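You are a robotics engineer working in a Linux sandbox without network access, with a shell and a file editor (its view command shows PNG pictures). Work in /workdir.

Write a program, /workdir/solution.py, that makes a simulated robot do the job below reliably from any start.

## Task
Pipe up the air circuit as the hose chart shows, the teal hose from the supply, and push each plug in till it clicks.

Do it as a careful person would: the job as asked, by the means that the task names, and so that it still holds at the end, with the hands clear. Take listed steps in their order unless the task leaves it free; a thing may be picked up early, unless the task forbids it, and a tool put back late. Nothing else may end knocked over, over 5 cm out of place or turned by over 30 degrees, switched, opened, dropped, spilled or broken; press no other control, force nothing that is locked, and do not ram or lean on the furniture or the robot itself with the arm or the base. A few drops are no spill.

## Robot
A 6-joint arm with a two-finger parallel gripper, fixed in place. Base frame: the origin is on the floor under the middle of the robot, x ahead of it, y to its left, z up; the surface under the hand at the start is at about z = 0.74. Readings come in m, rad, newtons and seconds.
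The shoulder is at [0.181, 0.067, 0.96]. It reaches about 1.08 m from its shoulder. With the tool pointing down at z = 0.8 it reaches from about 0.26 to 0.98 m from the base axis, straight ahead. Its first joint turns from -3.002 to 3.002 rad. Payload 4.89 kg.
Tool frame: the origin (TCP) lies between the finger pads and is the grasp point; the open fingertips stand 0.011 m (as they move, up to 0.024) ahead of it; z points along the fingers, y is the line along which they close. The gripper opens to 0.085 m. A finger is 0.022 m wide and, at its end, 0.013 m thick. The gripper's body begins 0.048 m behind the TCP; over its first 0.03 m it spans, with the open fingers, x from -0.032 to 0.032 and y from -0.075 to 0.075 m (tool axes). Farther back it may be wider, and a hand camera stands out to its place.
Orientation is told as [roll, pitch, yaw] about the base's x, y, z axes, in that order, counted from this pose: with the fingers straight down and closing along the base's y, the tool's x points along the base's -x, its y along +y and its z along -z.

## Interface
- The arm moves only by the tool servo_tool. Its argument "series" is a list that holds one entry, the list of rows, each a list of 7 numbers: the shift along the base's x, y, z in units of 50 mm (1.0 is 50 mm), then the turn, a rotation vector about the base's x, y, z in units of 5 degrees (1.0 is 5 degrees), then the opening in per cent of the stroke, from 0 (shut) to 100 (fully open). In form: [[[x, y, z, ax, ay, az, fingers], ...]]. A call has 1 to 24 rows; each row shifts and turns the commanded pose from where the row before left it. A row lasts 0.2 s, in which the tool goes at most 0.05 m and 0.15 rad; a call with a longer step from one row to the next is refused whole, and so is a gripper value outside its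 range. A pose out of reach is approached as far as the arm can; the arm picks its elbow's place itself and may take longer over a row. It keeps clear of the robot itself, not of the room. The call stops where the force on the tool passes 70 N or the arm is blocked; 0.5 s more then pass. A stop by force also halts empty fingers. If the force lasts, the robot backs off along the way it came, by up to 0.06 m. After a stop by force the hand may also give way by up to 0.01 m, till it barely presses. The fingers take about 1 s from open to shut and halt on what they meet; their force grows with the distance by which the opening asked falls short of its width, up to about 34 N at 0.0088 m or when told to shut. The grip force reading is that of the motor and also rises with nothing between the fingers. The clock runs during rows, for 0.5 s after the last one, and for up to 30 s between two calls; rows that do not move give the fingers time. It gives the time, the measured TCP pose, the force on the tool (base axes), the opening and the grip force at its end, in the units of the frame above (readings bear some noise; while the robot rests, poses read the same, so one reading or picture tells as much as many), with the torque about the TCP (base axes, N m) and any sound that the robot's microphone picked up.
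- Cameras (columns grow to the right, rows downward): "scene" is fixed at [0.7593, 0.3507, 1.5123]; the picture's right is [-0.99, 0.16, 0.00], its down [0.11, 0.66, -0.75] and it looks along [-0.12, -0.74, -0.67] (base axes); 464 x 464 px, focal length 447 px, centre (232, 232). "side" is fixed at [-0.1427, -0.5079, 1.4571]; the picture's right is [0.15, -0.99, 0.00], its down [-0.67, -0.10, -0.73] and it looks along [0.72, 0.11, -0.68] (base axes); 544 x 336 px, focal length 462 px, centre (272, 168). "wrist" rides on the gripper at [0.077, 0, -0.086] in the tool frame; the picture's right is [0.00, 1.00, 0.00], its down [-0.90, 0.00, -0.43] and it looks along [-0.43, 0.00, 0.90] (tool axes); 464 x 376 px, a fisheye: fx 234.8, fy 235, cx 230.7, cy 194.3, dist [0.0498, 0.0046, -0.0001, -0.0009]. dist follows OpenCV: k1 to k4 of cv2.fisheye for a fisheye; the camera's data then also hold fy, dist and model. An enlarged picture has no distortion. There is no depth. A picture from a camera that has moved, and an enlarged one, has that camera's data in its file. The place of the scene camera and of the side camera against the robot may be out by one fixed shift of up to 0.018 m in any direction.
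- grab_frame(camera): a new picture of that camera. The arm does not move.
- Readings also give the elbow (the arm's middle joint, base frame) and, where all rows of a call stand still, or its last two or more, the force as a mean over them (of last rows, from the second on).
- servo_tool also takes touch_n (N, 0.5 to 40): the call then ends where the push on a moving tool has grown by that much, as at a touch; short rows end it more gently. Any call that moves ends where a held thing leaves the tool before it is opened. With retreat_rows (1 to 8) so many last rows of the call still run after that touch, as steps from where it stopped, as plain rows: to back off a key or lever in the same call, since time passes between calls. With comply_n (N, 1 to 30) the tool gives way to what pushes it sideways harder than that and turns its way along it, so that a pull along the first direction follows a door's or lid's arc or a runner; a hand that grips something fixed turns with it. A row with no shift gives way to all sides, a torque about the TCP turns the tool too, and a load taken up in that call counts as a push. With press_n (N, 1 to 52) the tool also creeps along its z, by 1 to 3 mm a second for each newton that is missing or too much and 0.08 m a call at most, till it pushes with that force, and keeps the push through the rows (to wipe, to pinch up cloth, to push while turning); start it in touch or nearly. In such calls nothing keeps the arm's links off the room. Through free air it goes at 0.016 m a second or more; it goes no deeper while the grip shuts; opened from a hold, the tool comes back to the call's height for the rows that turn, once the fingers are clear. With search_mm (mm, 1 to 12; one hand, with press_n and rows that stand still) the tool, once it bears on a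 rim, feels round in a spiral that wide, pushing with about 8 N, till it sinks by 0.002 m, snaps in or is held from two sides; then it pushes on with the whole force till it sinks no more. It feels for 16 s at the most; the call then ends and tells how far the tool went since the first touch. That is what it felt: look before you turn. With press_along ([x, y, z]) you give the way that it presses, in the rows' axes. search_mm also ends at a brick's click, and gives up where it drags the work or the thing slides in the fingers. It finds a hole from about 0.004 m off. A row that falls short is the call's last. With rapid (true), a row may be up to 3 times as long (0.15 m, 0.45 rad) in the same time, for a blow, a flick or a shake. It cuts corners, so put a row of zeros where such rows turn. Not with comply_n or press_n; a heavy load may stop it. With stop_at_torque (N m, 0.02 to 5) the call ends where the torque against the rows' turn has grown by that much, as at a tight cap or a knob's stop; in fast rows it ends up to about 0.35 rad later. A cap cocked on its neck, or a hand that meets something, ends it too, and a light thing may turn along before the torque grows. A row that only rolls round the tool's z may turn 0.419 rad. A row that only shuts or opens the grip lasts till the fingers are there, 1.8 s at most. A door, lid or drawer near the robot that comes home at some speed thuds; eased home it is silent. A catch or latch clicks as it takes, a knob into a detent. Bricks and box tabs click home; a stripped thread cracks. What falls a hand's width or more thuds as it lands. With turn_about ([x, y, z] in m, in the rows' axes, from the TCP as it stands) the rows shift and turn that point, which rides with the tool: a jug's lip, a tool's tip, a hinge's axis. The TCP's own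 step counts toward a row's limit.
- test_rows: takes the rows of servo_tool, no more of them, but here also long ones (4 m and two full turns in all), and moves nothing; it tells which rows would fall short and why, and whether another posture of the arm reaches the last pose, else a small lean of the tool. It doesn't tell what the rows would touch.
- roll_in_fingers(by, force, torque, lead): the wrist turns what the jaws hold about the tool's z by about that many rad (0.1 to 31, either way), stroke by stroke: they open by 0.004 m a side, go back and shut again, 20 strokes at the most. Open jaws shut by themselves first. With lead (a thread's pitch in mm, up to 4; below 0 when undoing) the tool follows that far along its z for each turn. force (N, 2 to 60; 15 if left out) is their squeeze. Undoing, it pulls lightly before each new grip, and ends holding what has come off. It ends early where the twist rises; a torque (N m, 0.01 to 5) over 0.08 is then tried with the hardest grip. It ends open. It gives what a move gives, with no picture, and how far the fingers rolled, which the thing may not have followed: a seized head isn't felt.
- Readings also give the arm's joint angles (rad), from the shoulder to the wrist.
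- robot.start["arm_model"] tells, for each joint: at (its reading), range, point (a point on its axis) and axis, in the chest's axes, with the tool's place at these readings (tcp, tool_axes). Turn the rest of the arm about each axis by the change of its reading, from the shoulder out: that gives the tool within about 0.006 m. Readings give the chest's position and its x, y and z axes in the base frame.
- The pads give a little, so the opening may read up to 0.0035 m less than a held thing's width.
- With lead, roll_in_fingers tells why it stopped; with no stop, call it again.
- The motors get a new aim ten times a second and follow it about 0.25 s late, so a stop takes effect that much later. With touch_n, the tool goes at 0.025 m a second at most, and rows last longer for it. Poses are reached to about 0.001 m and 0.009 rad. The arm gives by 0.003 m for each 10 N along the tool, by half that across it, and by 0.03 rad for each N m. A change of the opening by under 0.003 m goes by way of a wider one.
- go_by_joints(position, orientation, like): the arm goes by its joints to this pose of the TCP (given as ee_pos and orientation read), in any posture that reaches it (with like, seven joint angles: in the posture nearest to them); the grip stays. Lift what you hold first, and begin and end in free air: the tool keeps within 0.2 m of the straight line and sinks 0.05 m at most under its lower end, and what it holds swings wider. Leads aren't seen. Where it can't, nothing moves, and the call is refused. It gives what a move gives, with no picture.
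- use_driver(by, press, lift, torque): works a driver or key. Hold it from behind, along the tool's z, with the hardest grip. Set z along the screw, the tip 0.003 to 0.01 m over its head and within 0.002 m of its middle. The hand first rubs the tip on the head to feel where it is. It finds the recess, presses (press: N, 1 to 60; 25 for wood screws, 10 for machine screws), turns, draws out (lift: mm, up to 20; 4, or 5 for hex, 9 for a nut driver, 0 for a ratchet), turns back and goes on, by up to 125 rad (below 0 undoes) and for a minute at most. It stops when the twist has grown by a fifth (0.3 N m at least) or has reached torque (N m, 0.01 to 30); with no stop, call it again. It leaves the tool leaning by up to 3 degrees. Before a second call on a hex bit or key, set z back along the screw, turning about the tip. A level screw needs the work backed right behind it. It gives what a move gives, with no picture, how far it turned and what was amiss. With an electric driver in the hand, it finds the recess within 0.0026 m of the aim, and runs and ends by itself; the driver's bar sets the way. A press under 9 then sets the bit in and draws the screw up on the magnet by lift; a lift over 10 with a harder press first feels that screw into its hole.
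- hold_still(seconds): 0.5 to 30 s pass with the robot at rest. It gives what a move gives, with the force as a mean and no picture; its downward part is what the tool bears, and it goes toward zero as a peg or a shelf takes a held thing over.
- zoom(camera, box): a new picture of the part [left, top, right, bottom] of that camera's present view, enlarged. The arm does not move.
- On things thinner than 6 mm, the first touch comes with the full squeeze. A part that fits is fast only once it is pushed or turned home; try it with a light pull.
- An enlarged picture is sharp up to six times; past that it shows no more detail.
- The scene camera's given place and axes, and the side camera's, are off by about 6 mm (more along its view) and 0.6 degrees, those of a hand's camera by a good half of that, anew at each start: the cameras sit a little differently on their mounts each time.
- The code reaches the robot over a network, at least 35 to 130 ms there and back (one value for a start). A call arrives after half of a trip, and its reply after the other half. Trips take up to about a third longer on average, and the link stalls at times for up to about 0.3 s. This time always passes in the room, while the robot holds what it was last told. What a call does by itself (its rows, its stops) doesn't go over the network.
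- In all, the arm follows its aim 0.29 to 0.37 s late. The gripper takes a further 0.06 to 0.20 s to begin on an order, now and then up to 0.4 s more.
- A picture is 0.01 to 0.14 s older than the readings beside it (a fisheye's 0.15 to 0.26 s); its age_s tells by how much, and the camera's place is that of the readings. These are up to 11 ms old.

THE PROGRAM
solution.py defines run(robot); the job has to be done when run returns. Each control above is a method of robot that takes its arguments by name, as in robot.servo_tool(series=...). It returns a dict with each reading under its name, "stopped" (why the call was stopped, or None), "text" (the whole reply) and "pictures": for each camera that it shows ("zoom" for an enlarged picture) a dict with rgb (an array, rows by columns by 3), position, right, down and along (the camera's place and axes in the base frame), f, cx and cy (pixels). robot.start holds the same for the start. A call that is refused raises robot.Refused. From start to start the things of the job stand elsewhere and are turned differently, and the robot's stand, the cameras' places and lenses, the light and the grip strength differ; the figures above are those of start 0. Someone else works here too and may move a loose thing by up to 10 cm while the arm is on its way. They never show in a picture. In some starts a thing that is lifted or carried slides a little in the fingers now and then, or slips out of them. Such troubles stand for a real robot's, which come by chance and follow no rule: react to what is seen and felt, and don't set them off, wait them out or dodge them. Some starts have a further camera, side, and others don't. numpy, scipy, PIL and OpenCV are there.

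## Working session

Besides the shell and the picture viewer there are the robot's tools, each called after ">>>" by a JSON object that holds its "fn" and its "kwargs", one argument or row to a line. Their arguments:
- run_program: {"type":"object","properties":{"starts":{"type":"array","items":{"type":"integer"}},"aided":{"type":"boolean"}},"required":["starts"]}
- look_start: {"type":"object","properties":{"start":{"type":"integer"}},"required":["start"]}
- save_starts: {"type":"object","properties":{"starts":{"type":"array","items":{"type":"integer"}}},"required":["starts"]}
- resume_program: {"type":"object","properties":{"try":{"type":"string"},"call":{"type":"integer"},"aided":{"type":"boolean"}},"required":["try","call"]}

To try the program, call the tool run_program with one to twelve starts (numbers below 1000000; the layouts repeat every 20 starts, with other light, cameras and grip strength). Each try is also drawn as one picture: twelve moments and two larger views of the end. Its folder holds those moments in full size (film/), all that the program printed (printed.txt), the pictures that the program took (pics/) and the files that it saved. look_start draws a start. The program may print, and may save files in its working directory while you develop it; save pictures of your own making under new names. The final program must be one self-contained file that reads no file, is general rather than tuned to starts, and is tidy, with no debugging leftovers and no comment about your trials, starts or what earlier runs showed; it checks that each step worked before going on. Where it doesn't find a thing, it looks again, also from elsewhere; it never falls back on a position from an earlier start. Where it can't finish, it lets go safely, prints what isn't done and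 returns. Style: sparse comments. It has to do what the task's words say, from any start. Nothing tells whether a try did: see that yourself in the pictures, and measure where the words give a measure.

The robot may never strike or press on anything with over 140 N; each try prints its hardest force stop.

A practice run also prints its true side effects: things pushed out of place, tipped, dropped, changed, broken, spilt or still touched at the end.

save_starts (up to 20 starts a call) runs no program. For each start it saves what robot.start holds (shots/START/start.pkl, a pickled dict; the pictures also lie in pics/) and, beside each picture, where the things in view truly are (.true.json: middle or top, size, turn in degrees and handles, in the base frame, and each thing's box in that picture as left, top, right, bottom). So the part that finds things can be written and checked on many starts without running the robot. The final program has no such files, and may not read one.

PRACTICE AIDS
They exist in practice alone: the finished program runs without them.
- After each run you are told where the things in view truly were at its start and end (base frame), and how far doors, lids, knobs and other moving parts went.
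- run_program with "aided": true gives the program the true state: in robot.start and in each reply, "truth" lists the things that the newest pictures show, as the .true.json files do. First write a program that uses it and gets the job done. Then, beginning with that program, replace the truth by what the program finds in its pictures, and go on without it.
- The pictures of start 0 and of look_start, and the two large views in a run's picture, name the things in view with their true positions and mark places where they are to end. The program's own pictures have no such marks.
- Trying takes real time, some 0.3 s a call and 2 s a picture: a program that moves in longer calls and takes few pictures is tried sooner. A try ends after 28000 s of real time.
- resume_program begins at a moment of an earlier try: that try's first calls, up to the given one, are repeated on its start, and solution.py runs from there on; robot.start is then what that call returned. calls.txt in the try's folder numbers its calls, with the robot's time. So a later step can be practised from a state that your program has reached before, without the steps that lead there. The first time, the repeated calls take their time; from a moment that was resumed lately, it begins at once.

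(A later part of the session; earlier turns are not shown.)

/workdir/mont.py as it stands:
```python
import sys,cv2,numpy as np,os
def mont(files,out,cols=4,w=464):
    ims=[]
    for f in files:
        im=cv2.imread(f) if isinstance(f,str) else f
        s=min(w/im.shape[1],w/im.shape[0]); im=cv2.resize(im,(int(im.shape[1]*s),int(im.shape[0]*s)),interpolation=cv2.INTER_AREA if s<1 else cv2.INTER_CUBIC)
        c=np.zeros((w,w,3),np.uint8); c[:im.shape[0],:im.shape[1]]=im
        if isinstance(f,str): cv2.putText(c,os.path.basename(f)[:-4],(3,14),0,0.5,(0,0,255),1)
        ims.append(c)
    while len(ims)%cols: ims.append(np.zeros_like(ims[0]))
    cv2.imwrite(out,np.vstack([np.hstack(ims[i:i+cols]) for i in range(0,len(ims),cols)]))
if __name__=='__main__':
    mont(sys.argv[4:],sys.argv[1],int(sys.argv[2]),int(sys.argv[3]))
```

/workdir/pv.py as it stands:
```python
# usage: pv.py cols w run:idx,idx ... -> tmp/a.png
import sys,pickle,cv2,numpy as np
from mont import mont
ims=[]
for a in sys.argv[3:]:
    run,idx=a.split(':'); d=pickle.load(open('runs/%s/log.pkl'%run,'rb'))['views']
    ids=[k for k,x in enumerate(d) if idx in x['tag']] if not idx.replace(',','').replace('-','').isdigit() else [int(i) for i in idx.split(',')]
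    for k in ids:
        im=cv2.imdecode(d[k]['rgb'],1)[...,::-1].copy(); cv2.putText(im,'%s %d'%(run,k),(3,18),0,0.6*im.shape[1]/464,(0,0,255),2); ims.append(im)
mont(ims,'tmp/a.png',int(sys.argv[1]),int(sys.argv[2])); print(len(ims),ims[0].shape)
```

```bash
        self.note_loose(plug)
        others = [p.hose for p in self.loose if p is not plug and p is not plug.mate]
        tangle = 0.01 * any(norm(plug.hose[:, None] - hose).min() < 0.01 for hose in others)
        options = []
        for rating, wrist, held in self.plan.grips(plug):
            onward = self.plan.first_place(held, plug.bend(wrist))[0]
            if onward > -1:
                options.append((rating + onward - tangle + self.whim(0.002), plug, wrist, held))
        return options

    def loose_plugs(self, colour):
        """The loose plugs of a colour. Looks where one was lost, and all round if none is known."""
        def known():
            return [p for p in self.loose if p.colour == colour]
        if self.lost_at is not None:
            place, before = self.lost_at, len(known())
            self.scan(place)
            self.lost_at = None
            if len(known()) < before + 2 and box_gap(self.board.local(place)[:2], PLATE[0:4:2], PLATE[1::2]) < 0.12:
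                self.search_round(place)
        searches = [(self.scan, zone) for zone in ZONES[:3]] + [(self.search_round, (u, -0.03)) for u in (-0.12, 0.12)]
        for search, zone in searches + [(self.scan, zone) for zone in ZONES[3:]]:
            if known():
                break
            with contextlib.suppress(Trouble):
                search(self.board.place([*zone, 0]))
        if not known():
            raise Trouble("no loose %s hose was found" % colour)
        return known()

    def first_end(self, link):
        arm, plan = self.arm, self.plan
        plugs = self.loose_plugs(link[2])
        options = [option for plug in plugs for option in self.rated_grips(plug)]
        if not options:
            return self.move_hose(plugs)
        plug = max(options, key=lambda o: o[0])[1]
        with self.watching(plug):
            plug = self.locate(plug)
            options = self.rated_grips(plug)
            if not options:
                return self.move_hose([plug])
            rating, _, wrist, held = max(options, key=lambda o: o[0])
            bend = plug.bend(wrist)
            say("chose", rating, plug, held, np.degrees(bend))
            self.take(plug, wrist, held)
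        self.forget(plug)
        self.go(arm.kin.between(arm.p, arm.R, arm.p + 0.04 * UP, arm.R, step=0.012), 0)
        self.travel(*plan.turning_place(plug, self.held, hanging_load(self.held, bend)), rest=4, swing=0.09)
        bend = self.hanging_bend(bend)
        _, name, az = plan.first_place(self.held, bend)
        if name is None:
            raise Trouble("the socket cannot be reached with this grip")
        say("first", name, np.degrees(wrapped(azimuth(self.board.front) - az)))
        p, R = holding_pose(plan.seat(name), heading(az), self.held)
        self.travel(p + 0.075 * UP, R, hanging_load(self.held, bend), rest=3, step=0.028, swing=0.1)
        self.landed = plan.landing(name, az + bend)
        self.push_home(name, az)
        self.note_link(link)
        self.space.things["own hose"] = np.vstack([plug_balls(self.landed), balls(arch(self.seated[name], self.landed), 0.008)])

    @contextlib.contextmanager
    def watching(self, plug):
        """If taking a loose plug fails, its hose has to be looked for again."""
        try:
            yield
        except Trouble:
            self.lost_at = plug.hose.mean(0)
            self.loose = [p for p in self.loose if norm(p.hose.mean(0) - self.lost_at) > 0.03 or p.colour != plug.colour]
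            raise

    def hanging_bend(self, expected):
        """The angle from the wrist to the mate that hangs from the upright plug in the hand."""
        self.check_grip()
        plug, wrist = self.held_plug(), azimuth(-self.arm.R[:, 2])
        view = self.picture(plug.tip, 0.11)
        out = np.array([heading(a) for a in np.arange(0, 2 * np.pi, 0.05)])
        hangs = [(plug.centre + reach * out - drop * UP, unit(-UP - lean * out))
                 for reach in (0.055, 0.06, 0.065) for drop in np.arange(0.036, 0.066, 0.002) for lean in (0.05, 0.25)]
        centres, ways = (np.vstack(a) for a in zip(*hangs))
        bends = wrapped(np.arctan2(*(centres - plug.centre).T[1::-1]) - wrist)
        fits = match_plug([view], centres, ways, plug.colour, 2.0)[0]
        best = np.argmax(fits - 0.1 * np.abs(wrapped(bends - expected)))
        say("hangs", np.degrees(expected), np.degrees(bends[best]), fits[best], 1000 * (centres[best] - plug.centre))
        return bends[best] if fits[best] > 0.8 and abs(wrapped(bends[best] - expected)) > 0.5 else expected

    def move_hose(self, plugs):
        """Lays a hose that cannot be taken for plugging in at a better place."""
        for plug in sorted(plugs, key=lambda p: norm(flat(p.centre)) + self.whim(0.05)):
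            self.note_loose(plug)
            if self.plan.grips(plug, slants=CARRY_SLANTS):
                break
        else:
            raise Trouble("the hose is out of reach")
        with self.watching(plug):
            plug = self.locate(plug)
            self.note_loose(plug)
            grips = self.plan.grips(plug, slants=CARRY_SLANTS)
            everything = self.loose
            self.forget(plug)
            spot, wrist, held = self.plan.spot_for(plug, grips[:6], self.table)
            self.loose = everything
            self.note_loose(plug)
            say("stage", plug, spot, held)
            self.take(plug, wrist, held)
        self.forget(plug)
        p, R = holding_pose(spot, UP, self.held)
        rise = max(self.arm.p[2], p[2]) + self.plan.lift_between(plug, spot)
        self.go(self.arm.kin.between(self.arm.p, self.arm.R, at_height(self.arm.p, rise), self.arm.R, step=0.012), 0)
        self.travel(at_height(p, rise), R, step=0.02, swing=0.08)
        self.lay_down(p, R)
        self.taken_at, self.lost_at = None, spot.centre - 0.06 * spot.way
        self.back_off()

    def second_end(self, link, name, other):
        arm, plan, things = self.arm, self.plan, self.space.things
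        anchor, guess, self.landed, self.lost_at = self.seated[other], self.landed, None, None
        if guess is None:
            things["own hose"] = balls(anchor.tail + np.outer(np.arange(0, 0.1, 0.02), UP), 0.04)
        plug = self.free_end(anchor, guess)
        things["target"] = np.vstack([plug_balls(plug), balls(plug.hose[:7], HOSE_RADIUS)])
        things["own hose"] = balls(plug.hose[7:], HOSE_RADIUS)
        options = []
        for rating, wrist, held in plan.grips(plug):
            if len(options) < 40:
                options += [(rating + 0.7 * onward + self.whim(0.002), wrist, held) for onward, _, _ in plan.swings(plug, wrist, held, name, other)]
        if not options:
            raise Trouble("the free plug cannot be reached")
        rating, wrist, held = max(options, key=lambda o: o[0])
        say("regrip", rating, len(options), np.degrees(wrapped(azimuth(self.board.front) - azimuth(wrist))), held)
        self.landed = plug
        plug = self.take(plug, wrist, held)
        things["target"] = things["own hose"] = balls([], 0)
        ways = plan.swings(plug, wrist, self.held, name, other) or plan.swings(plug, wrist, held, name, other)
        if not ways:
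            raise Trouble("no way to the second socket")
        rating, az, poses = max(ways, key=lambda w: w[0])
        say("second", name, rating, np.degrees(wrapped(azimuth(self.board.front) - az)), len(poses))
        self.go(arm.kin.between(arm.p, arm.R, arm.p + 0.015 * UP, arm.R, step=0.008), 0)
        self.travel(*poses[0], balls([self.held.centre, self.held.tip], PLUG_RADIUS), 0.006, 0, step=0.015, swing=0.09)
        self.go(poses[1:], 0)
        self.push_home(name, az)
        self.landed = None
        self.note_link(link)

    def open_links(self):
        return [link for link in self.links if not set(link[:2]) <= set(self.seated)]

    def step(self):
        """Does the next thing. True once all plugs are home and have been checked."""
        if not self.links:
            self.survey()
        if self.arm.heard("pop") or not self.open_links():
            self.inspect()
            if not self.open_links():
                return True
        link = max(self.open_links(), key=lambda k: k[0] in self.seated or k[1] in self.seated)
        self.plan.begin(link)
        if link[0] in self.seated:
            self.second_end(link, link[1], link[0])
        elif link[1] in self.seated:
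            self.second_end(link, link[0], link[1])
        else:
            self.first_end(link)
        return False

    def pipe_up(self):
        for _ in range(45):
            before = len(self.seated)
            try:
                if self.step():
                    return True
            except (Trouble, self.arm.robot.Refused) as trouble:
                print("Setback:", trouble)
                self.let_go()
            self.setbacks = 0 if len(self.seated) > before else self.setbacks + 1
            if self.setbacks > MOST_SETBACKS:
                break
        return False

    def withdraw(self):
        if self.space:
            with contextlib.suppress(Trouble):
                self.travel(at_height(self.arm.p + 0.05 * self.board.front, max(self.arm.p[2], self.board.origin[2] + 0.25)), self.arm.R)


MOST_SETBACKS = 3


def run(robot):
    fitter = Fitter(robot)
    done = fitter.pipe_up()
    fitter.withdraw()
    if done:
        print("All hoses are plugged in as the chart shows.")
    elif not fitter.links:
        print("Not done: the board or its chart could not be made out.")
    for a, b, colour in fitter.open_links():
        print("Not done: the %s hose from %s to %s." % (colour, a, b))
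EOF
cat >> dev/p6_plan.py <<'EOF'

    def spot_for(self, plug, grips, table):
        """The nearest free place to lay a hose from which it can be taken well, and the grip to move it with."""
        shape = np.vstack([plug.hose[::3], plug.tip, plug.mate.tip if plug.mate else plug.hose[-1]]) - plug.centre
        shape = shape * [1, 1, 0]
        places = lattice(at_height(self.board.place((0, -0.05, 0)), self.board.table + PLUG_RADIUS), (0.6, 0.6, 0), 0.025)
        turns = np.radians(np.arange(-180, 180, 20))
        P = places[:, None, None] + np.array([shape @ turn(UP * a).T for a in turns])
        i, j = np.nonzero(table.room_at(P).min(2) > 0.025)
        others = [name for name in self.space.things if name not in ("loose", "chart", "bulky")]
        free = self.space.point_gaps(P[i, j], others, floor=False).min(1, initial=1)
        costs = norm(flat_all(places[i] - plug.centre)) + 0.08 * np.abs(turns[j]) + 8 * np.maximum(0.045 - free, 0)
        costs += 0.7 * np.maximum(norm(flat_all(places[i])) - 0.8, 0)
        for k in np.argsort(costs)[:400]:
            spot = Plug(places[i[k]], turn(UP * turns[j[k]]) @ unit(flat(plug.way)), plug.colour)
            if free[k] > 0.015 and sum(grip[0] > 0.005 for grip in self.grips(spot)) >= 3:
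                for _, wrist, held in grips:
                    if self.access([holding_pose(spot, UP, held)], ("target",))[0] > 0.005:
                        return spot, wrist, held
        raise Trouble("no free place for the hose")

    def lift_between(self, plug, spot):
        """How high to carry a hose: low over bare table, else so that its other end clears things."""
        swept = [plug.centre + s * (spot.centre - plug.centre) + (plug.hose[::3] - plug.centre) @ turn(s * UP * turn_by).T
                 for turn_by in [wrapped(azimuth(spot.way) - azimuth(plug.way))] for s in np.linspace(0, 1, 12)]
        return 0.04 if self.space.point_gaps(np.vstack(swept), ("target",), floor=False).min() > 0.012 else 0.14
EOF
python3 - <<'EOF'
p='/workdir/dev/p6_plan.py'; s=open(p).read()
s=s.replace("flat_all(","flat(").replace("AZIMUTHS = np","CARRY_SLANTS = np.radians([48, 68, 80, 91, 105, 120, 135])\nAZIMUTHS = np"); open(p,'w').write(s)
p='/workdir/dev/p1_core.py'; s=open(p).read()
s=s.replace("    return np.array([v[0], v[1], 0.0])","    return v * np.array([1.0, 1.0, 0.0])"); open(p,'w').write(s)
EOF
cat > dev/dbg.py <<'EOF'

# ---------------------------------------------------------------- DEBUG
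import pickle as _pk, time as _tm, sys as _sys, io as _io, zlib as _zl, base64 as _b64, re as _re, traceback as _tb
_LOG, _TRACE, _EXTRA, _SNAPS = [], [], {}, {}
_RESUME = None
def _where():
    f = _sys._getframe(); names = []
    while f:
        if isinstance(f.f_locals.get('self'), Scout): names.append(f.f_code.co_name)
        f = f.f_back
    return '/'.join(n for n in names[::-1] if n not in ('pipe_up', 'picture', 'step', '_s', 'go', 'look', 'look_from'))
def _fmt(a):
    if isinstance(a, Plug):
        job = _EXTRA.get('job')
        if a.centre[2] > 0.5 and job is not None:
            return '<%s %s %s s%.2f%s>' % ((a.colour or '-')[0], np.round(job.board.local(a.centre) * 1000, 1), np.round(a.way @ job.board.axes, 2), a.score, ' m' if a.mate else '')
        return '<held %s t%.1f s%.2f>' % (np.round(a.centre[::2] * 1000, 1), np.degrees(np.arctan2(a.way[0], a.way[2])), a.score)
    if isinstance(a, (np.ndarray, float, np.floating)): return str(np.round(a, 4 if np.abs(a).max() < 0.1 else 2))
    return str(a)[:200]
def say(*a):
    _TRACE.append('   ## ' + _re.sub(' +', ' ', ' '.join(_fmt(x) for x in a)))
_print = print
def print(*a):
    say('PRINT', *a); _print(*a)
class _Spy:
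    def __init__(s, robot):
        s._r = robot; s.start = robot.start; s.Refused = robot.Refused; s.truth = robot.start.get('truth'); s.n = 0; s.clock = 0
    def __getattr__(s, name):
        fn = getattr(s._r, name)
        def call(**kw):
            r = fn(**kw); s.n += 1
            if r.get('truth'): s.truth = r['truth']
            if 'clock' in r:
                s.clock = r['clock']
                extra = [l[:130] for l in r['text'].split('\n') if not l.startswith(('clock','ee_pos','orientation','force:','moment','gripper_width','finger_force','joint','elbow','chest','mean force'))]
                _TRACE.append('%d t%.1f %s p%s o%s F%s w%.4f %s %s' % (s.n, r['clock'], _where(), r['ee_pos'], r['orientation'], r.get('mean force', r['force']), r['gripper_width'], [k[0] + str(v) for k, v in kw.items() if k not in ('series', 'press_along')] or '', extra or ''))
            return r
        return call
class _P(_pk.Pickler):
    def persistent_id(s, o):
        if isinstance(o, type) and globals().get(o.__name__) is o and o.__module__ == Plug.__module__: return o.__name__
        if isinstance(o, _Spy): return 'robot'
        if isinstance(o, np.ndarray) and o.ndim == 3 and o.shape[2] == 6 and o.shape[0] > 100: return 'maps'
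        if isinstance(o, np.ndarray) and o.ndim == 3 and o.dtype == np.uint8: return ('img', cv2.imencode('.jpg', o, [1, 97])[1].tobytes())
def _dump(job):
    b = _io.BytesIO(); _P(b, 4).dump(job); return _zl.compress(b.getvalue())
def _load(blob, robot):
    class U(_pk.Unpickler):
        def persistent_load(s, k):
            return robot if k == 'robot' else None if k == 'maps' else cv2.imdecode(np.frombuffer(k[1], np.uint8), 1) if isinstance(k, tuple) else globals()[k]
    job = U(_io.BytesIO(_zl.decompress(blob))).load()
    for p in job.loose + [q.mate for q in job.loose if q.mate] + [x for x in [job.landed] if x]:
        for v in p.views: v.maps = colour_maps(v, job.grey)
    return job
_zoom = Arm.zoom
def _z(self, target, radius):
    v = _zoom(self, target, radius)
    job = _EXTRA.get('job')
    d = dict(v.__dict__); d.update(tag=_where(), truth=self.robot.truth, target=target, mount=self.mount.copy(), call=self.robot.n,
        held=None if not job.held else (job.held.centre, job.held.way, job.held.colour), seated=list(job.seated))
    d['rgb'] = cv2.imencode('.png', v.rgb)[1]
    _TRACE.append('%d   picture %d %s' % (self.robot.n, len(_LOG), d['tag']))
    _LOG.append(d)
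    return v
Arm.zoom = _z
_init = Fitter.__init__
def _i(self, robot):
    _EXTRA['job'] = self
    if _RESUME:
        old = _load(_b64.b64decode(_RESUME[1]), robot); robot.n = _RESUME[0]
        self.__dict__.update(old.__dict__)
    else: _init(self, robot)
Fitter.__init__ = _i
_step = Fitter.step
def _s(self):
    if self.links:
        _SNAPS[self.arm.robot.n] = _dump(self); say('STEP at call', self.arm.robot.n, list(self.seated))
    try:
        return _step(self)
    except Trouble:
        if self.links: _SNAPS[-self.arm.robot.n] = _dump(self)
        raise
Fitter.step = _s
_run = run
def run(robot):
    np.set_printoptions(suppress=True, linewidth=200)
    spy = _Spy(robot); t0 = _tm.time()
    try:
        _run(spy)
    finally:
        job = _EXTRA.pop('job')
        if hasattr(job, 'board'): _EXTRA.update(origin=job.board.origin, yaw=job.board.yaw, mount=job.arm.mount, grey=job.grey, things=job.space.things)
        _pk.dump(dict(views=_LOG, extra=_EXTRA, snaps=_SNAPS), open('log.pkl', 'wb'))
        open('trace.txt', 'w').write('\n'.join(_TRACE) + '\n')
        _print('real %.0f s, cpu %.0f s, pics %d, seated %d' % (_tm.time() - t0, _tm.process_time(), len(_LOG), len(job.seated)))
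EOF
cat > resume.sh <<'EOF'
#!/bin/bash
# usage: resume.sh run call : builds solution.py so that it goes on from that step's snapshot
cd /workdir; ./build.sh; python3 - "$1" "$2" <<'PY'
import sys,pickle,base64
d=pickle.load(open('runs/%s/log.pkl'%sys.argv[1],'rb'))['snaps']; n=int(sys.argv[2])
s=open('solution.py').read().replace('_RESUME = None','_RESUME = (%d, %r)'%(n,base64.b64encode(d[n]).decode()))
open('solution.py','w').write(s); print(len(s))
PY
EOF
chmod +x resume.sh; cat > tr.sh <<'EOF'
#!/bin/bash
# usage: tr.sh run : compact trace
sed -e 's/look_across/LA/; s/first_end/1/; s/second_end/2/; s/push_home/PH/; s/stopped in row \([0-9]*\): the force on the tool changed by as much[^]]*/TOUCH\1/; s/the tool went since the first touch/went/; s/it sank and bears again, or is held from two sides[^]]*/sank/; s/, /,/g' runs/$1/trace.txt
EOF
./build.sh && python3 -m pyflakes solution.py 2>/dev/null | head
```

```text
1788 solution.py
```

>>> {"fn": "run_program", "kwargs": {
  "starts": [0,1,4,5],
  "aided": true
}}

```text
start 0: the program ran to its end; ended at 590 s after 256 calls; force stops 0; side effects: none; picture: runs/016_start0/film.png
truly, at the start (base frame, m): teal hose middle [0.762, -0.182, 0.745]; hose plug middle [0.731, -0.106, 0.747], turned -155.0 degrees; hose plug middle [0.676, -0.13, 0.747], turned -155.0 degrees; yellow hose middle [0.992, -0.245, 0.744]; hose plug middle [1.011, -0.151, 0.747], turned -173.0 degrees; hose plug middle [0.951, -0.159, 0.747], turned -173.0 degrees; yellow hose middle [0.401, -0.573, 0.744]; hose plug middle [0.395, -0.478, 0.747], turned -158.0 degrees; hose plug middle [0.339, -0.5, 0.747], turned -158.0 degrees; yellow hose middle [0.447, -0.791, 0.744]; hose plug middle [0.413, -0.702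, 0.747], turned -141.0 degrees; hose plug middle [0.366, -0.739, 0.747], turned -141.0 degrees
truly, at the end (base frame, m): teal hose middle [0.735, -0.287, 0.903]; hose plug middle [0.743, -0.255, 0.822], turned 178.0 degrees; hose plug middle [0.679, -0.318, 0.822], turned -180.0 degrees; yellow hose middle [0.63, -0.443, 0.906]; hose plug middle [0.629, -0.495, 0.822], turned 74.0 degrees; hose plug middle [0.615, -0.382, 0.822], turned -67.0 degrees; yellow hose middle [0.728, -0.399, 0.91]; hose plug middle [0.7, -0.424, 0.822], turned 11.0 degrees; hose plug middle [0.753, -0.371, 0.822], turned -80.0 degrees; yellow hose middle [0.729, -0.343, 0.903]; hose plug middle [0.647, -0.35, 0.822], turned 150.0 degrees; hose plug middle [0.802, -0.322, 0.822], turned 33.0 degrees
All hoses are plugged in as the chart shows.
real 673 s, cpu 86 s, pics 53, seated 8

start 1: the program ran to its end; ended at 666 s after 239 calls; force stops 0; side effects: none; picture: runs/016_start1/film.png
truly, at the start (base frame, m): teal hose middle [0.606, -0.093, 0.744]; hose plug middle [0.557, -0.038, 0.747], turned -145.0 degrees; hose plug middle [0.508, -0.072, 0.747], turned -145.0 degrees; yellow hose middle [0.802, -0.13, 0.744]; hose plug middle [0.782, -0.036, 0.747], turned -150.0 degrees; hose plug middle [0.73, -0.066, 0.747], turned -150.0 degrees; yellow hose middle [0.286, -0.425, 0.744]; hose plug middle [0.22, -0.355, 0.747], turned -119.0 degrees; hose plug middle [0.192, -0.408, 0.747], turned -119.0 degrees; yellow hose middle [0.315, -0.566, 0.744]; hose plug middle [0.241, -0.505, 0.747], turned -111.0 degrees; hose plug middle [0.219, -0.561, 0.747], turned -111.0 degrees; hose chart middle [0.66, -0.532, 0.873], turned -125.0 degrees
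truly, at the end (base frame, m): teal hose middle [0.62, -0.191, 0.883]; hose plug middle [0.601, -0.184, 0.822], turned 177.0 degrees; hose plug middle [0.623, -0.203, 0.788], turned -179.0 degrees; yellow hose middle [0.488, -0.37, 0.906]; hose plug middle [0.488, -0.424, 0.822], turned 49.0 degrees; hose plug middle [0.474, -0.311, 0.822], turned -63.0 degrees; yellow hose middle [0.586, -0.328, 0.911]; hose plug middle [0.559, -0.354, 0.822], turned 30.0 degrees; hose plug middle [0.612, -0.301, 0.822], turned -81.0 degrees; yellow hose middle [0.588, -0.272, 0.903]; hose plug middle [0.506, -0.279, 0.823], turned 160.0 degrees; hose plug middle [0.661, -0.251, 0.822], turned 59.0 degrees
Setback: the fingers met something on their way to the plug
Setback: the free plug cannot be reached
Setback: the free plug of the hose was not found
Setback: the free plug of the hose was not found
Setback: the free plug of the hose was not found
Not done: the teal hose from P to AIR.
real 743 s, cpu 157 s, pics 61, seated 7

start 4: the program ran to its end; ended at 555 s after 237 calls; force stops 0; side effects: none; picture: runs/016_start4/film.png
truly, at the start (base frame, m): teal hose middle [0.735, -0.158, 0.744]; hose plug middle [0.667, -0.092, 0.747], turned -116.0 degrees; hose plug middle [0.641, -0.146, 0.747], turned -116.0 degrees; yellow hose middle [0.853, -0.348, 0.744]; hose plug middle [0.828, -0.256, 0.747], turned -146.0 degrees; hose plug middle [0.778, -0.289, 0.747], turned -147.0 degrees; yellow hose middle [0.364, -0.548, 0.745]; hose plug middle [0.296, -0.479, 0.748], turned -118.0 degrees; hose plug middle [0.27, -0.535, 0.747], turned -117.0 degrees; yellow hose middle [0.404, -0.754, 0.744]; hose plug middle [0.342, -0.682, 0.747],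 turned -121.0 degrees; hose plug middle [0.311, -0.733, 0.747], turned -121.0 degrees; hose chart middle [0.676, -0.659, 0.873], turned -120.0 degrees
truly, at the end (base frame, m): teal hose middle [0.605, -0.323, 0.909]; hose plug middle [0.572, -0.353, 0.822], turned -15.0 degrees; hose plug middle [0.636, -0.29, 0.822], turned -82.0 degrees; yellow hose middle [0.52, -0.472, 0.91]; hose plug middle [0.509, -0.417, 0.822], turned -95.0 degrees; hose plug middle [0.523, -0.53, 0.822], turned -34.0 degrees; yellow hose middle [0.622, -0.435, 0.911]; hose plug middle [0.594, -0.46, 0.822], turned 19.0 degrees; hose plug middle [0.647, -0.407, 0.822], turned -79.0 degrees; yellow hose middle [0.624, -0.38, 0.902]; hose plug middle [0.541, -0.385, 0.822], turned 161.0 degrees; hose plug middle [0.696, -0.357, 0.822], turned 36.0 degrees
All hoses are plugged in as the chart shows.
real 612 s, cpu 72 s, pics 49, seated 8

start 5: the program ran to its end; ended at 417 s after 159 calls; force stops 0; side effects: none; picture: runs/016_start5/film.png
truly, at the start (base frame, m): teal hose middle [0.684, -0.192, 0.744]; hose plug middle [0.652, -0.105, 0.747], turned -141.0 degrees; hose plug middle [0.602, -0.139, 0.747], turned -140.0 degrees; yellow hose middle [0.868, -0.262, 0.744]; hose plug middle [0.802, -0.193, 0.747], turned -118.0 degrees; hose plug middle [0.773, -0.246, 0.747], turned -118.0 degrees; yellow hose middle [0.307, -0.602, 0.744]; hose plug middle [0.262, -0.518, 0.747], turned -133.0 degrees; hose plug middle [0.221, -0.561, 0.747], turned -133.0 degrees; yellow hose middle [0.326, -0.726, 0.744]; hose plug middle [0.278, -0.644, 0.747], turned -131.0 degrees; hose plug middle [0.238, -0.689, 0.747], turned -131.0 degrees
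truly, at the end (base frame, m): teal hose middle [0.684, -0.192, 0.744]; hose plug middle [0.652, -0.105, 0.747], turned -141.0 degrees; hose plug middle [0.602, -0.139, 0.747], turned -140.0 degrees; yellow hose middle [0.868, -0.262, 0.744]; hose plug middle [0.802, -0.193, 0.747], turned -118.0 degrees; hose plug middle [0.773, -0.246, 0.747], turned -118.0 degrees; yellow hose middle [0.641, -0.36, 0.891]; hose plug middle [0.645, -0.343, 0.791], turned -73.0 degrees; hose plug middle [0.647, -0.407, 0.822], turned -79.0 degrees; yellow hose middle [0.326, -0.726, 0.744]; hose plug middle [0.278, -0.644, 0.747], turned -131.0 degrees; hose plug middle [0.238, -0.689, 0.747], turned -131.0 degrees
Setback: the fingers do not hold a plug
Setback: the plug did not click into PUSH
Setback: the fingers met something on their way to the plug
Setback: the fingers met something on their way to the plug
Not done: the yellow hose from PUSH to OUT.
Not done: the yellow hose from A to IN.
Not done: the yellow hose from B to PULL.
Not done: the teal hose from P to AIR.
real 468 s, cpu 72 s, pics 37, seated 1
```

```bash
cd /workdir && ./tr.sh 016_start5 | grep -v "survey\|/LA/\|picture.*LA" | cut -c1-210 | head -130 | tail -115
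```

```text
   ## first OUT -54.77
29 t71.5 1/travel p[0.5991,-0.4153,0.9735] o[0.005,-0.709,0.166] F[0.5,-0.8,0.5] w0.0147  
30 t73.5 1/travel p[0.6299,-0.4089,0.9131] o[0.005,-0.709,0.166] F[0.28,0.21,-0.27] w0.0147  
31 t76.1 1/PH/line_up p[0.6312,-0.4101,0.8647] o[0.005,-0.709,0.166] F[0.06,-0.09,-0.35] w0.0147  
32   picture 10 1/PH/line_up/look_in_hand
   ## in hand <held [-4.6 20.5] t40.3 s0.00> <held [-5.3 18.9] t41.4 s1.28> 1.79
33 t77.8 1/PH/line_up p[0.6309,-0.4093,0.8555] o[0.005,-0.723,0.173] F[0.45,-0.18,-0.58] w0.0147  
34 t79.2 1/PH/line_up p[0.6312,-0.4091,0.8547] o[0.005,-0.721,0.173] F[-0.1,0.14,-0.46] w0.0147  
35 t80.5 1/PH/line_up p[0.6302,-0.4094,0.8535] o[0.005,-0.721,0.173] F[-0.03,-0.07,-0.52] w0.0147  
36 t82.9 1/PH/line_up p[0.6301,-0.4092,0.843] o[-0.009,-0.724,0.178] F[-1.8,-2.6,3.1] w0.0147 ['t6'] 
   ## entry [ 0.57 -0.06 6.71] [-1.8 -2.6 3.1]
37 t88.0 1/PH p[0.6285,-0.4101,0.8319] o[0.016,-0.876,0.173] F[-1.43,-0.73,12.49] w0.0147 ['p22','s4'] ['went: [-0.0014,-0.0008,-0.0108]','heard: snap','stopped in row 3: sank]
   ## pushed [-3.1 -0.03 -1.45] [-1.43 -0.73 12.49] ['heard: snap']
38 t89.6 1/PH/back_off p[0.6286,-0.4101,0.8319] o[0.014,-0.876,0.173] F[0.05,0.14,0.07] w0.0240  
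39 t91.4 1/PH/back_off p[0.5918,-0.4174,0.8647] o[0.016,-0.876,0.173] F[0.4,-1.2,-0.2] w0.0240  
   ## STEP at call 39 ['OUT']
   ## free end <- [ 91.5 -45.4 -14.3] [-0.15 -0.21 -0.97] s0.00> <y [ 90.6 -53.3 -12.7] [-0.06 -0.2 -0.98] s1.29> 5.75
   ## free end <- [ 91.5 -45.4 -14.3] [-0.15 -0.21 -0.97] s0.00> <y [110.1 -55. -0.1] [ 0.96 -0.24 -0.15] s0.81> None
   ## regrip 0.022 42 -28.56 <held [-1.5 19.8] t40.0 s0.00>
47 t122.3 2/take/travel p[0.6248,-0.2731,0.9989] o[-0.269,-0.037,0.48] F[-0.1,-0.1,0.3] w0.0240  
48 t127.1 2/take/travel p[0.5984,-0.3386,0.8391] o[-0.223,-0.834,-0.138] F[0.02,0.2,-0.25] w0.0239  
49   picture 14 2/take
   ## take <y [ 90.6 -53.3 -12.7] [-0.06 -0.2 -0.98] s1.29> <y [ 90.4 -53.3 -12.9] [-0.07 -0.2 -0.98] s1.28> 1.32
50 t129.0 2/take p[0.6195,-0.3495,0.8164] o[-0.223,-0.834,-0.138] F[-0.4,0.0,-0.4] w0.0239  
51 t130.3 2/take p[0.6196,-0.3482,0.8191] o[-0.223,-0.834,-0.138] F[-0.19,-0.07,0.15] w0.0241  
52 t131.9 2/take p[0.6292,-0.3535,0.8114] o[-0.223,-0.834,-0.138] F[-0.1,0.9,0.9] w0.0236 ['t5'] 
53 t133.7 2/take/close_on p[0.6291,-0.3534,0.8114] o[-0.235,-0.836,-0.127] F[0.0,-0.11,0.18] w0.0145  
   ## second PUSH 0.0204 -134.77 23
54 t135.4 2 p[0.6303,-0.3542,0.8267] o[-0.235,-0.836,-0.127] F[-0.5,-0.6,-0.7] w0.0145  
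55 t137.0 2/travel p[0.6316,-0.3551,0.867] o[-0.007,-0.695,-0.288] F[-0.3,0.0,-0.1] w0.0145  
56 t142.2 2 p[0.5949,-0.4708,0.8679] o[-0.007,-0.696,1.571] F[0.0,-0.3,0.1] w0.0036  
57 t143.7 2/PH/line_up p[0.5949,-0.4705,0.8674] o[-0.007,-0.694,1.571] F[-0.03,0.5,0.13] w0.0036  
   ## PRINT Setback: the fingers do not hold a plug
58 t149.6 let_go/lay_down/travel p[0.5891,-0.3705,0.9268] o[-0.222,-0.787,0.251] F[0.4,0.2,-0.2] w0.0036  
59 t152.7 let_go/lay_down/travel p[0.6294,-0.3542,0.8554] o[-0.249,-0.845,-0.117] F[-1.1,1.0,5.0] w0.0041  
60 t154.6 let_go/lay_down p[0.6294,-0.354,0.8447] o[-0.256,-0.85,-0.113] F[-1.3,-0.4,6.5] w0.0035 ['t4'] ["TOUCH6]
61 t156.8 let_go/back_off p[0.6305,-0.3531,0.8464] o[-0.267,-0.853,-0.105] F[-0.7,0.54,3.74] w0.0242  
62 t158.6 let_go/back_off p[0.5955,-0.3358,0.8769] o[-0.255,-0.84,-0.113] F[0.2,0.2,0.3] w0.0236  
   ## STEP at call 62 ['OUT']
64 t163.9 2/free_end/LA p[0.56,-0.1917,1.0182] o[-0.384,-0.941,-0.726] F[-0.19,-0.13,0.02] w0.0853  
   ## free end <- [ 60. -70. 13.5] [ 0. 0. -1.] s0.00> <y [ 91.6 -52.8 -13.9] [ 0.24 -0.26 -0.94] s1.19> 6.11
   ## free end <- [ 60. -70. 13.5] [ 0. 0. -1.] s0.00> <y [107.2 -51.1 6. ] [ 0.96 -0.13 0.24] s0.86> None
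   ## free end <- [ 60. -70. 13.5] [ 0. 0. -1.] s0.00> <y [ 74.6 -36.4 7.7] [-0.64 0.34 -0.69] s0.84> 4.92
   ## free end <- [ 60. -70. 13.5] [ 0. 0. -1.] s0.00> <y [ 83. -100.4 -20.2] [-0.68 -0.54 -0.49] s0.84> None
   ## free end <- [ 60. -70. 13.5] [ 0. 0. -1.] s0.00> <y [ 70.5 -58.1 4.8] [-0.85 -0.51 0.15] s0.81> None
   ## regrip 0.0208 42 33.37 <held [-0.1 20.3] t48.0 s0.00>
70 t190.4 2/take/travel p[0.6176,-0.3099,1.0476] o[0.545,-0.84,-1.754] F[0.4,-0.2,-0.1] w0.0234  
71 t193.1 2/take/travel p[0.6181,-0.3088,0.8324] o[0.545,-0.84,-1.752] F[-0.07,0.3,-0.2] w0.0234  
72   picture 18 2/take
   ## take <y [ 91.6 -52.8 -13.9] [ 0.24 -0.26 -0.94] s1.19> <y [ 91.7 -52.8 -13.8] [ 0.23 -0.26 -0.94] s1.11> 0.93
73 t195.2 2/take p[0.6305,-0.3332,0.8133] o[0.547,-0.847,-1.756] F[-0.2,-0.4,-0.7] w0.0234  
74 t196.6 2/take p[0.6308,-0.334,0.8158] o[0.531,-0.862,-1.754] F[-0.06,-0.59,-0.12] w0.0234  
75 t198.3 2/take p[0.6345,-0.3418,0.8107] o[0.527,-0.862,-1.752] F[-0.8,-1.2,0.6] w0.0234 ['t5'] ["TOUCH4]
76 t200.1 2/take/close_on p[0.6343,-0.3412,0.8127] o[0.544,-0.862,-1.763] F[0.67,0.09,3.4] w0.0143  
   ## second PUSH 0.0223 -74.77 23
77 t201.8 2 p[0.6341,-0.3403,0.8277] o[0.543,-0.862,-1.754] F[0.0,0.1,0.3] w0.0143  
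78 t203.6 2/travel p[0.639,-0.3415,0.8684] o[0.007,-0.833,-1.346] F[-0.1,0.3,0.0] w0.0143  
79 t208.8 2 p[0.5792,-0.4648,0.8663] o[0.002,-0.838,0.527] F[-0.1,-0.2,-0.5] w0.0143  
80 t210.3 2/PH/line_up p[0.5792,-0.466,0.8664] o[0.002,-0.838,0.527] F[0.06,0.38,-0.07] w0.0143  
81   picture 19 2/PH/line_up/look_in_hand
   ## in hand <held [ 0.2 21.7] t47.8 s0.00> <held [ 6.4 28.2] t49.2 s0.80> 13.56
82 t212.1 2/PH/line_up p[0.5796,-0.4678,0.8655] o[0.002,-0.857,0.526] F[0.15,0.38,-0.26] w0.0143  
83 t214.2 2/PH/line_up p[0.5787,-0.4685,0.8554] o[0.003,-0.857,0.516] F[-0.4,-0.2,0.3] w0.0143 ['t6'] 
   ## entry [0.6 0.08 6.6 ] [-0.4 -0.2 0.3]
84 t224.2 2/PH p[0.5672,-0.4682,0.8253] o[0.044,-0.908,0.457] F[-1.87,0.73,10.18] w0.0143 ['p22','s4'] ['went: [-0.0116,0.0006,-0.0155]','stopped in row 3: sank]
   ## pushed [ 7.97 -6.61 -22.58] [-1.87 0.73 10.18] []
85 t225.8 2/PH p[0.5679,-0.4679,0.827] o[0.04,-0.908,0.459] F[-0.64,0.2,-0.19] w0.0143  
86   picture 20 2/PH/look_in_hand
   ## in hand <held [ 6.4 28.2] t49.2 s0.80> <held [ 5.7 27.7] t49.1 s0.96> 12.88
87 t229.1 2/PH p[0.5689,-0.4685,0.8682] o[0.04,-0.908,0.459] F[0.1,1.1,-0.7] w0.0143  
88 t230.9 2/PH/line_up p[0.5803,-0.469,0.8735] o[0.0,-0.858,0.523] F[0.17,0.15,-0.16] w0.0143  
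89   picture 21 2/PH/line_up/look_in_hand
   ## in hand <held [ 5.7 27.7] t49.1 s0.96> <held [ 4.9 27.3] t48.9 s0.72> 12.22
90 t232.6 2/PH/line_up p[0.5783,-0.4681,0.8657] o[0.0,-0.858,0.522] F[0.17,0.01,-0.4] w0.0143  
91 t234.0 2/PH/line_up p[0.5794,-0.468,0.8647] o[0.0,-0.86,0.522] F[0.22,-0.25,-0.29] w0.0143  
92 t236.3 2/PH/line_up p[0.5785,-0.468,0.8531] o[0.006,-0.852,0.518] F[-0.5,-0.4,0.5] w0.0143 ['t6'] 
   ## entry [ 0.35 -0.45 5.91] [-0.5 -0.4 0.5]
93 t244.3 2/PH p[0.568,-0.469,0.825] o[0.03,-0.873,0.466] F[-2.66,1.08,9.12] w0.0147 ['p22','s4'] ['went: [-0.0108,-0.0008,-0.0143]','stopped in row 3: sank]
   ## pushed [ 9.02 -5.11 -21.85] [-2.66 1.08 9.12] []
94 t245.8 2/PH p[0.5686,-0.4689,0.8267] o[0.024,-0.874,0.47] F[-0.26,0.29,-0.35] w0.0147  
95   picture 22 2/PH/look_in_hand
   ## in hand <held [ 4.9 27.3] t48.9 s0.72> <held [ 4.4 26.8] t49.0 s0.85> 11.49
96 t249.1 2/PH p[0.5694,-0.4695,0.8675] o[0.024,-0.874,0.47] F[0.6,0.2,0.3] w0.0147  
97 t250.8 2/PH/line_up p[0.5793,-0.4696,0.8717] o[-0.003,-0.856,0.525] F[0.07,0.16,-0.15] w0.0147  
98   picture 23 2/PH/line_up/look_in_hand
   ## in hand <held [ 4.4 26.8] t49.0 s0.85> <held [ 4.5 26.8] t49.1 s0.78> 11.56
99 t252.5 2/PH/line_up p[0.5773,-0.4696,0.8655] o[-0.003,-0.856,0.525] F[-0.04,0.15,0.08] w0.0147  
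100 t253.9 2/PH/line_up p[0.5772,-0.4696,0.8643] o[-0.003,-0.856,0.525] F[0.24,0.17,-0.04] w0.0147  
101 t255.2 2/PH/line_up p[0.5763,-0.4697,0.8634] o[-0.003,-0.856,0.525] F[0.02,0.49,0.1] w0.0147  
102 t257.4 2/PH/line_up p[0.5766,-0.4699,0.8528] o[-0.003,-0.856,0.525] F[0.8,0.7,0.1] w0.0147 ['t6'] 
   ## entry [2.98 0.25 6.21] [0.8 0.7 0.1]
103 t265.4 2/PH p[0.5668,-0.4686,0.8236] o[0.003,-0.902,0.459] F[-2.27,0.79,10.01] w0.0145 ['p22','s4'] ['went: [-0.0094,0.0005,-0.0131]','stopped in row 3: sank]
   ## pushed [ 8.71 -4.66 -22.15] [-2.27 0.79 10.01] []
104 t267.0 2/PH p[0.5675,-0.4688,0.8251] o[0.002,-0.902,0.461] F[0.4,0.21,-0.03] w0.0145  
105   picture 24 2/PH/look_in_hand
   ## in hand <held [ 4.5 26.8] t49.1 s0.78> <held [ 3.4 20.9] t50.5 s0.86> 7.33
106 t270.0 2/PH p[0.5687,-0.4685,0.8629] o[0.002,-0.902,0.463] F[0.7,0.2,-0.1] w0.0145  
107 t271.8 2/PH/line_up p[0.5825,-0.4657,0.868] o[0.002,-0.878,0.527] F[-0.14,0.1,0.1] w0.0145  
108   picture 25 2/PH/line_up/look_in_hand
   ## in hand <held [ 3.4 20.9] t50.5 s0.86> <held [ 6.2 17.7] t50.5 s0.91> 6.81
109 t273.5 2/PH/line_up p[0.5876,-0.4639,0.8605] o[0.002,-0.878,0.527] F[0.2,-0.05,-0.29] w0.0145  
110 t274.9 2/PH/line_up p[0.5875,-0.4631,0.8583] o[0.002,-0.878,0.527] F[-0.14,0.23,-0.18] w0.0145  
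111 t276.3 2/PH/line_up p[0.5887,-0.4629,0.8586] o[0.002,-0.878,0.527] F[-0.03,0.37,-0.01] w0.0145  
112 t278.4 2/PH/line_up p[0.5882,-0.4642,0.8472] o[-0.003,-0.887,0.524] F[0.5,0.6,-0.1] w0.0145 ['t6'] 
   ## entry [-2.32 1.11 5.51] [ 0.5 0.6 -0.1]
113 t285.0 2/PH p[0.5849,-0.4678,0.8357] o[-0.007,-0.89,0.522] F[-0.34,0.41,7.64] w0.0145 ['p22','s4'] ['went: [-0.0032,-0.0036,-0.0076]','stopped in row 3: sank]
   ## pushed [ 1.95 2.83 -5.9 ] [-0.34 0.41 7.64] []
114 t286.6 2/PH p[0.5854,-0.4683,0.8372] o[-0.007,-0.89,0.523] F[-0.18,0.25,-0.31] w0.0145  
115   picture 26 2/PH/look_in_hand
   ## in hand <held [ 6.2 17.7] t50.5 s0.91> <held [ 8.4 13.6] t51.1 s1.09> 5.59
116 t289.0 2/PH p[0.5865,-0.4689,0.8619] o[-0.007,-0.89,0.523] F[-0.5,-0.6,-0.4] w0.0145  
117 t290.6 2/PH/line_up p[0.59,-0.4625,0.8669] o[-0.008,-0.89,0.532] F[-0.16,0.04,-0.23] w0.0145  
118   picture 27 2/PH/line_up/look_in_hand
   ## in hand <held [ 8.4 13.6] t51.1 s1.09> <held [12.9 8.3] t52.7 s1.18> 11.53
119 t292.3 2/PH/line_up p[0.5938,-0.4602,0.8595] o[-0.002,-0.92,0.527] F[-0.12,0.22,0.22] w0.0145  
```

```bash
cd /workdir && python3 pv.py 5 320 016_start5:9,10,14,18,19,20,21,24,26,27
```

```text
10 (464, 464, 3)
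```

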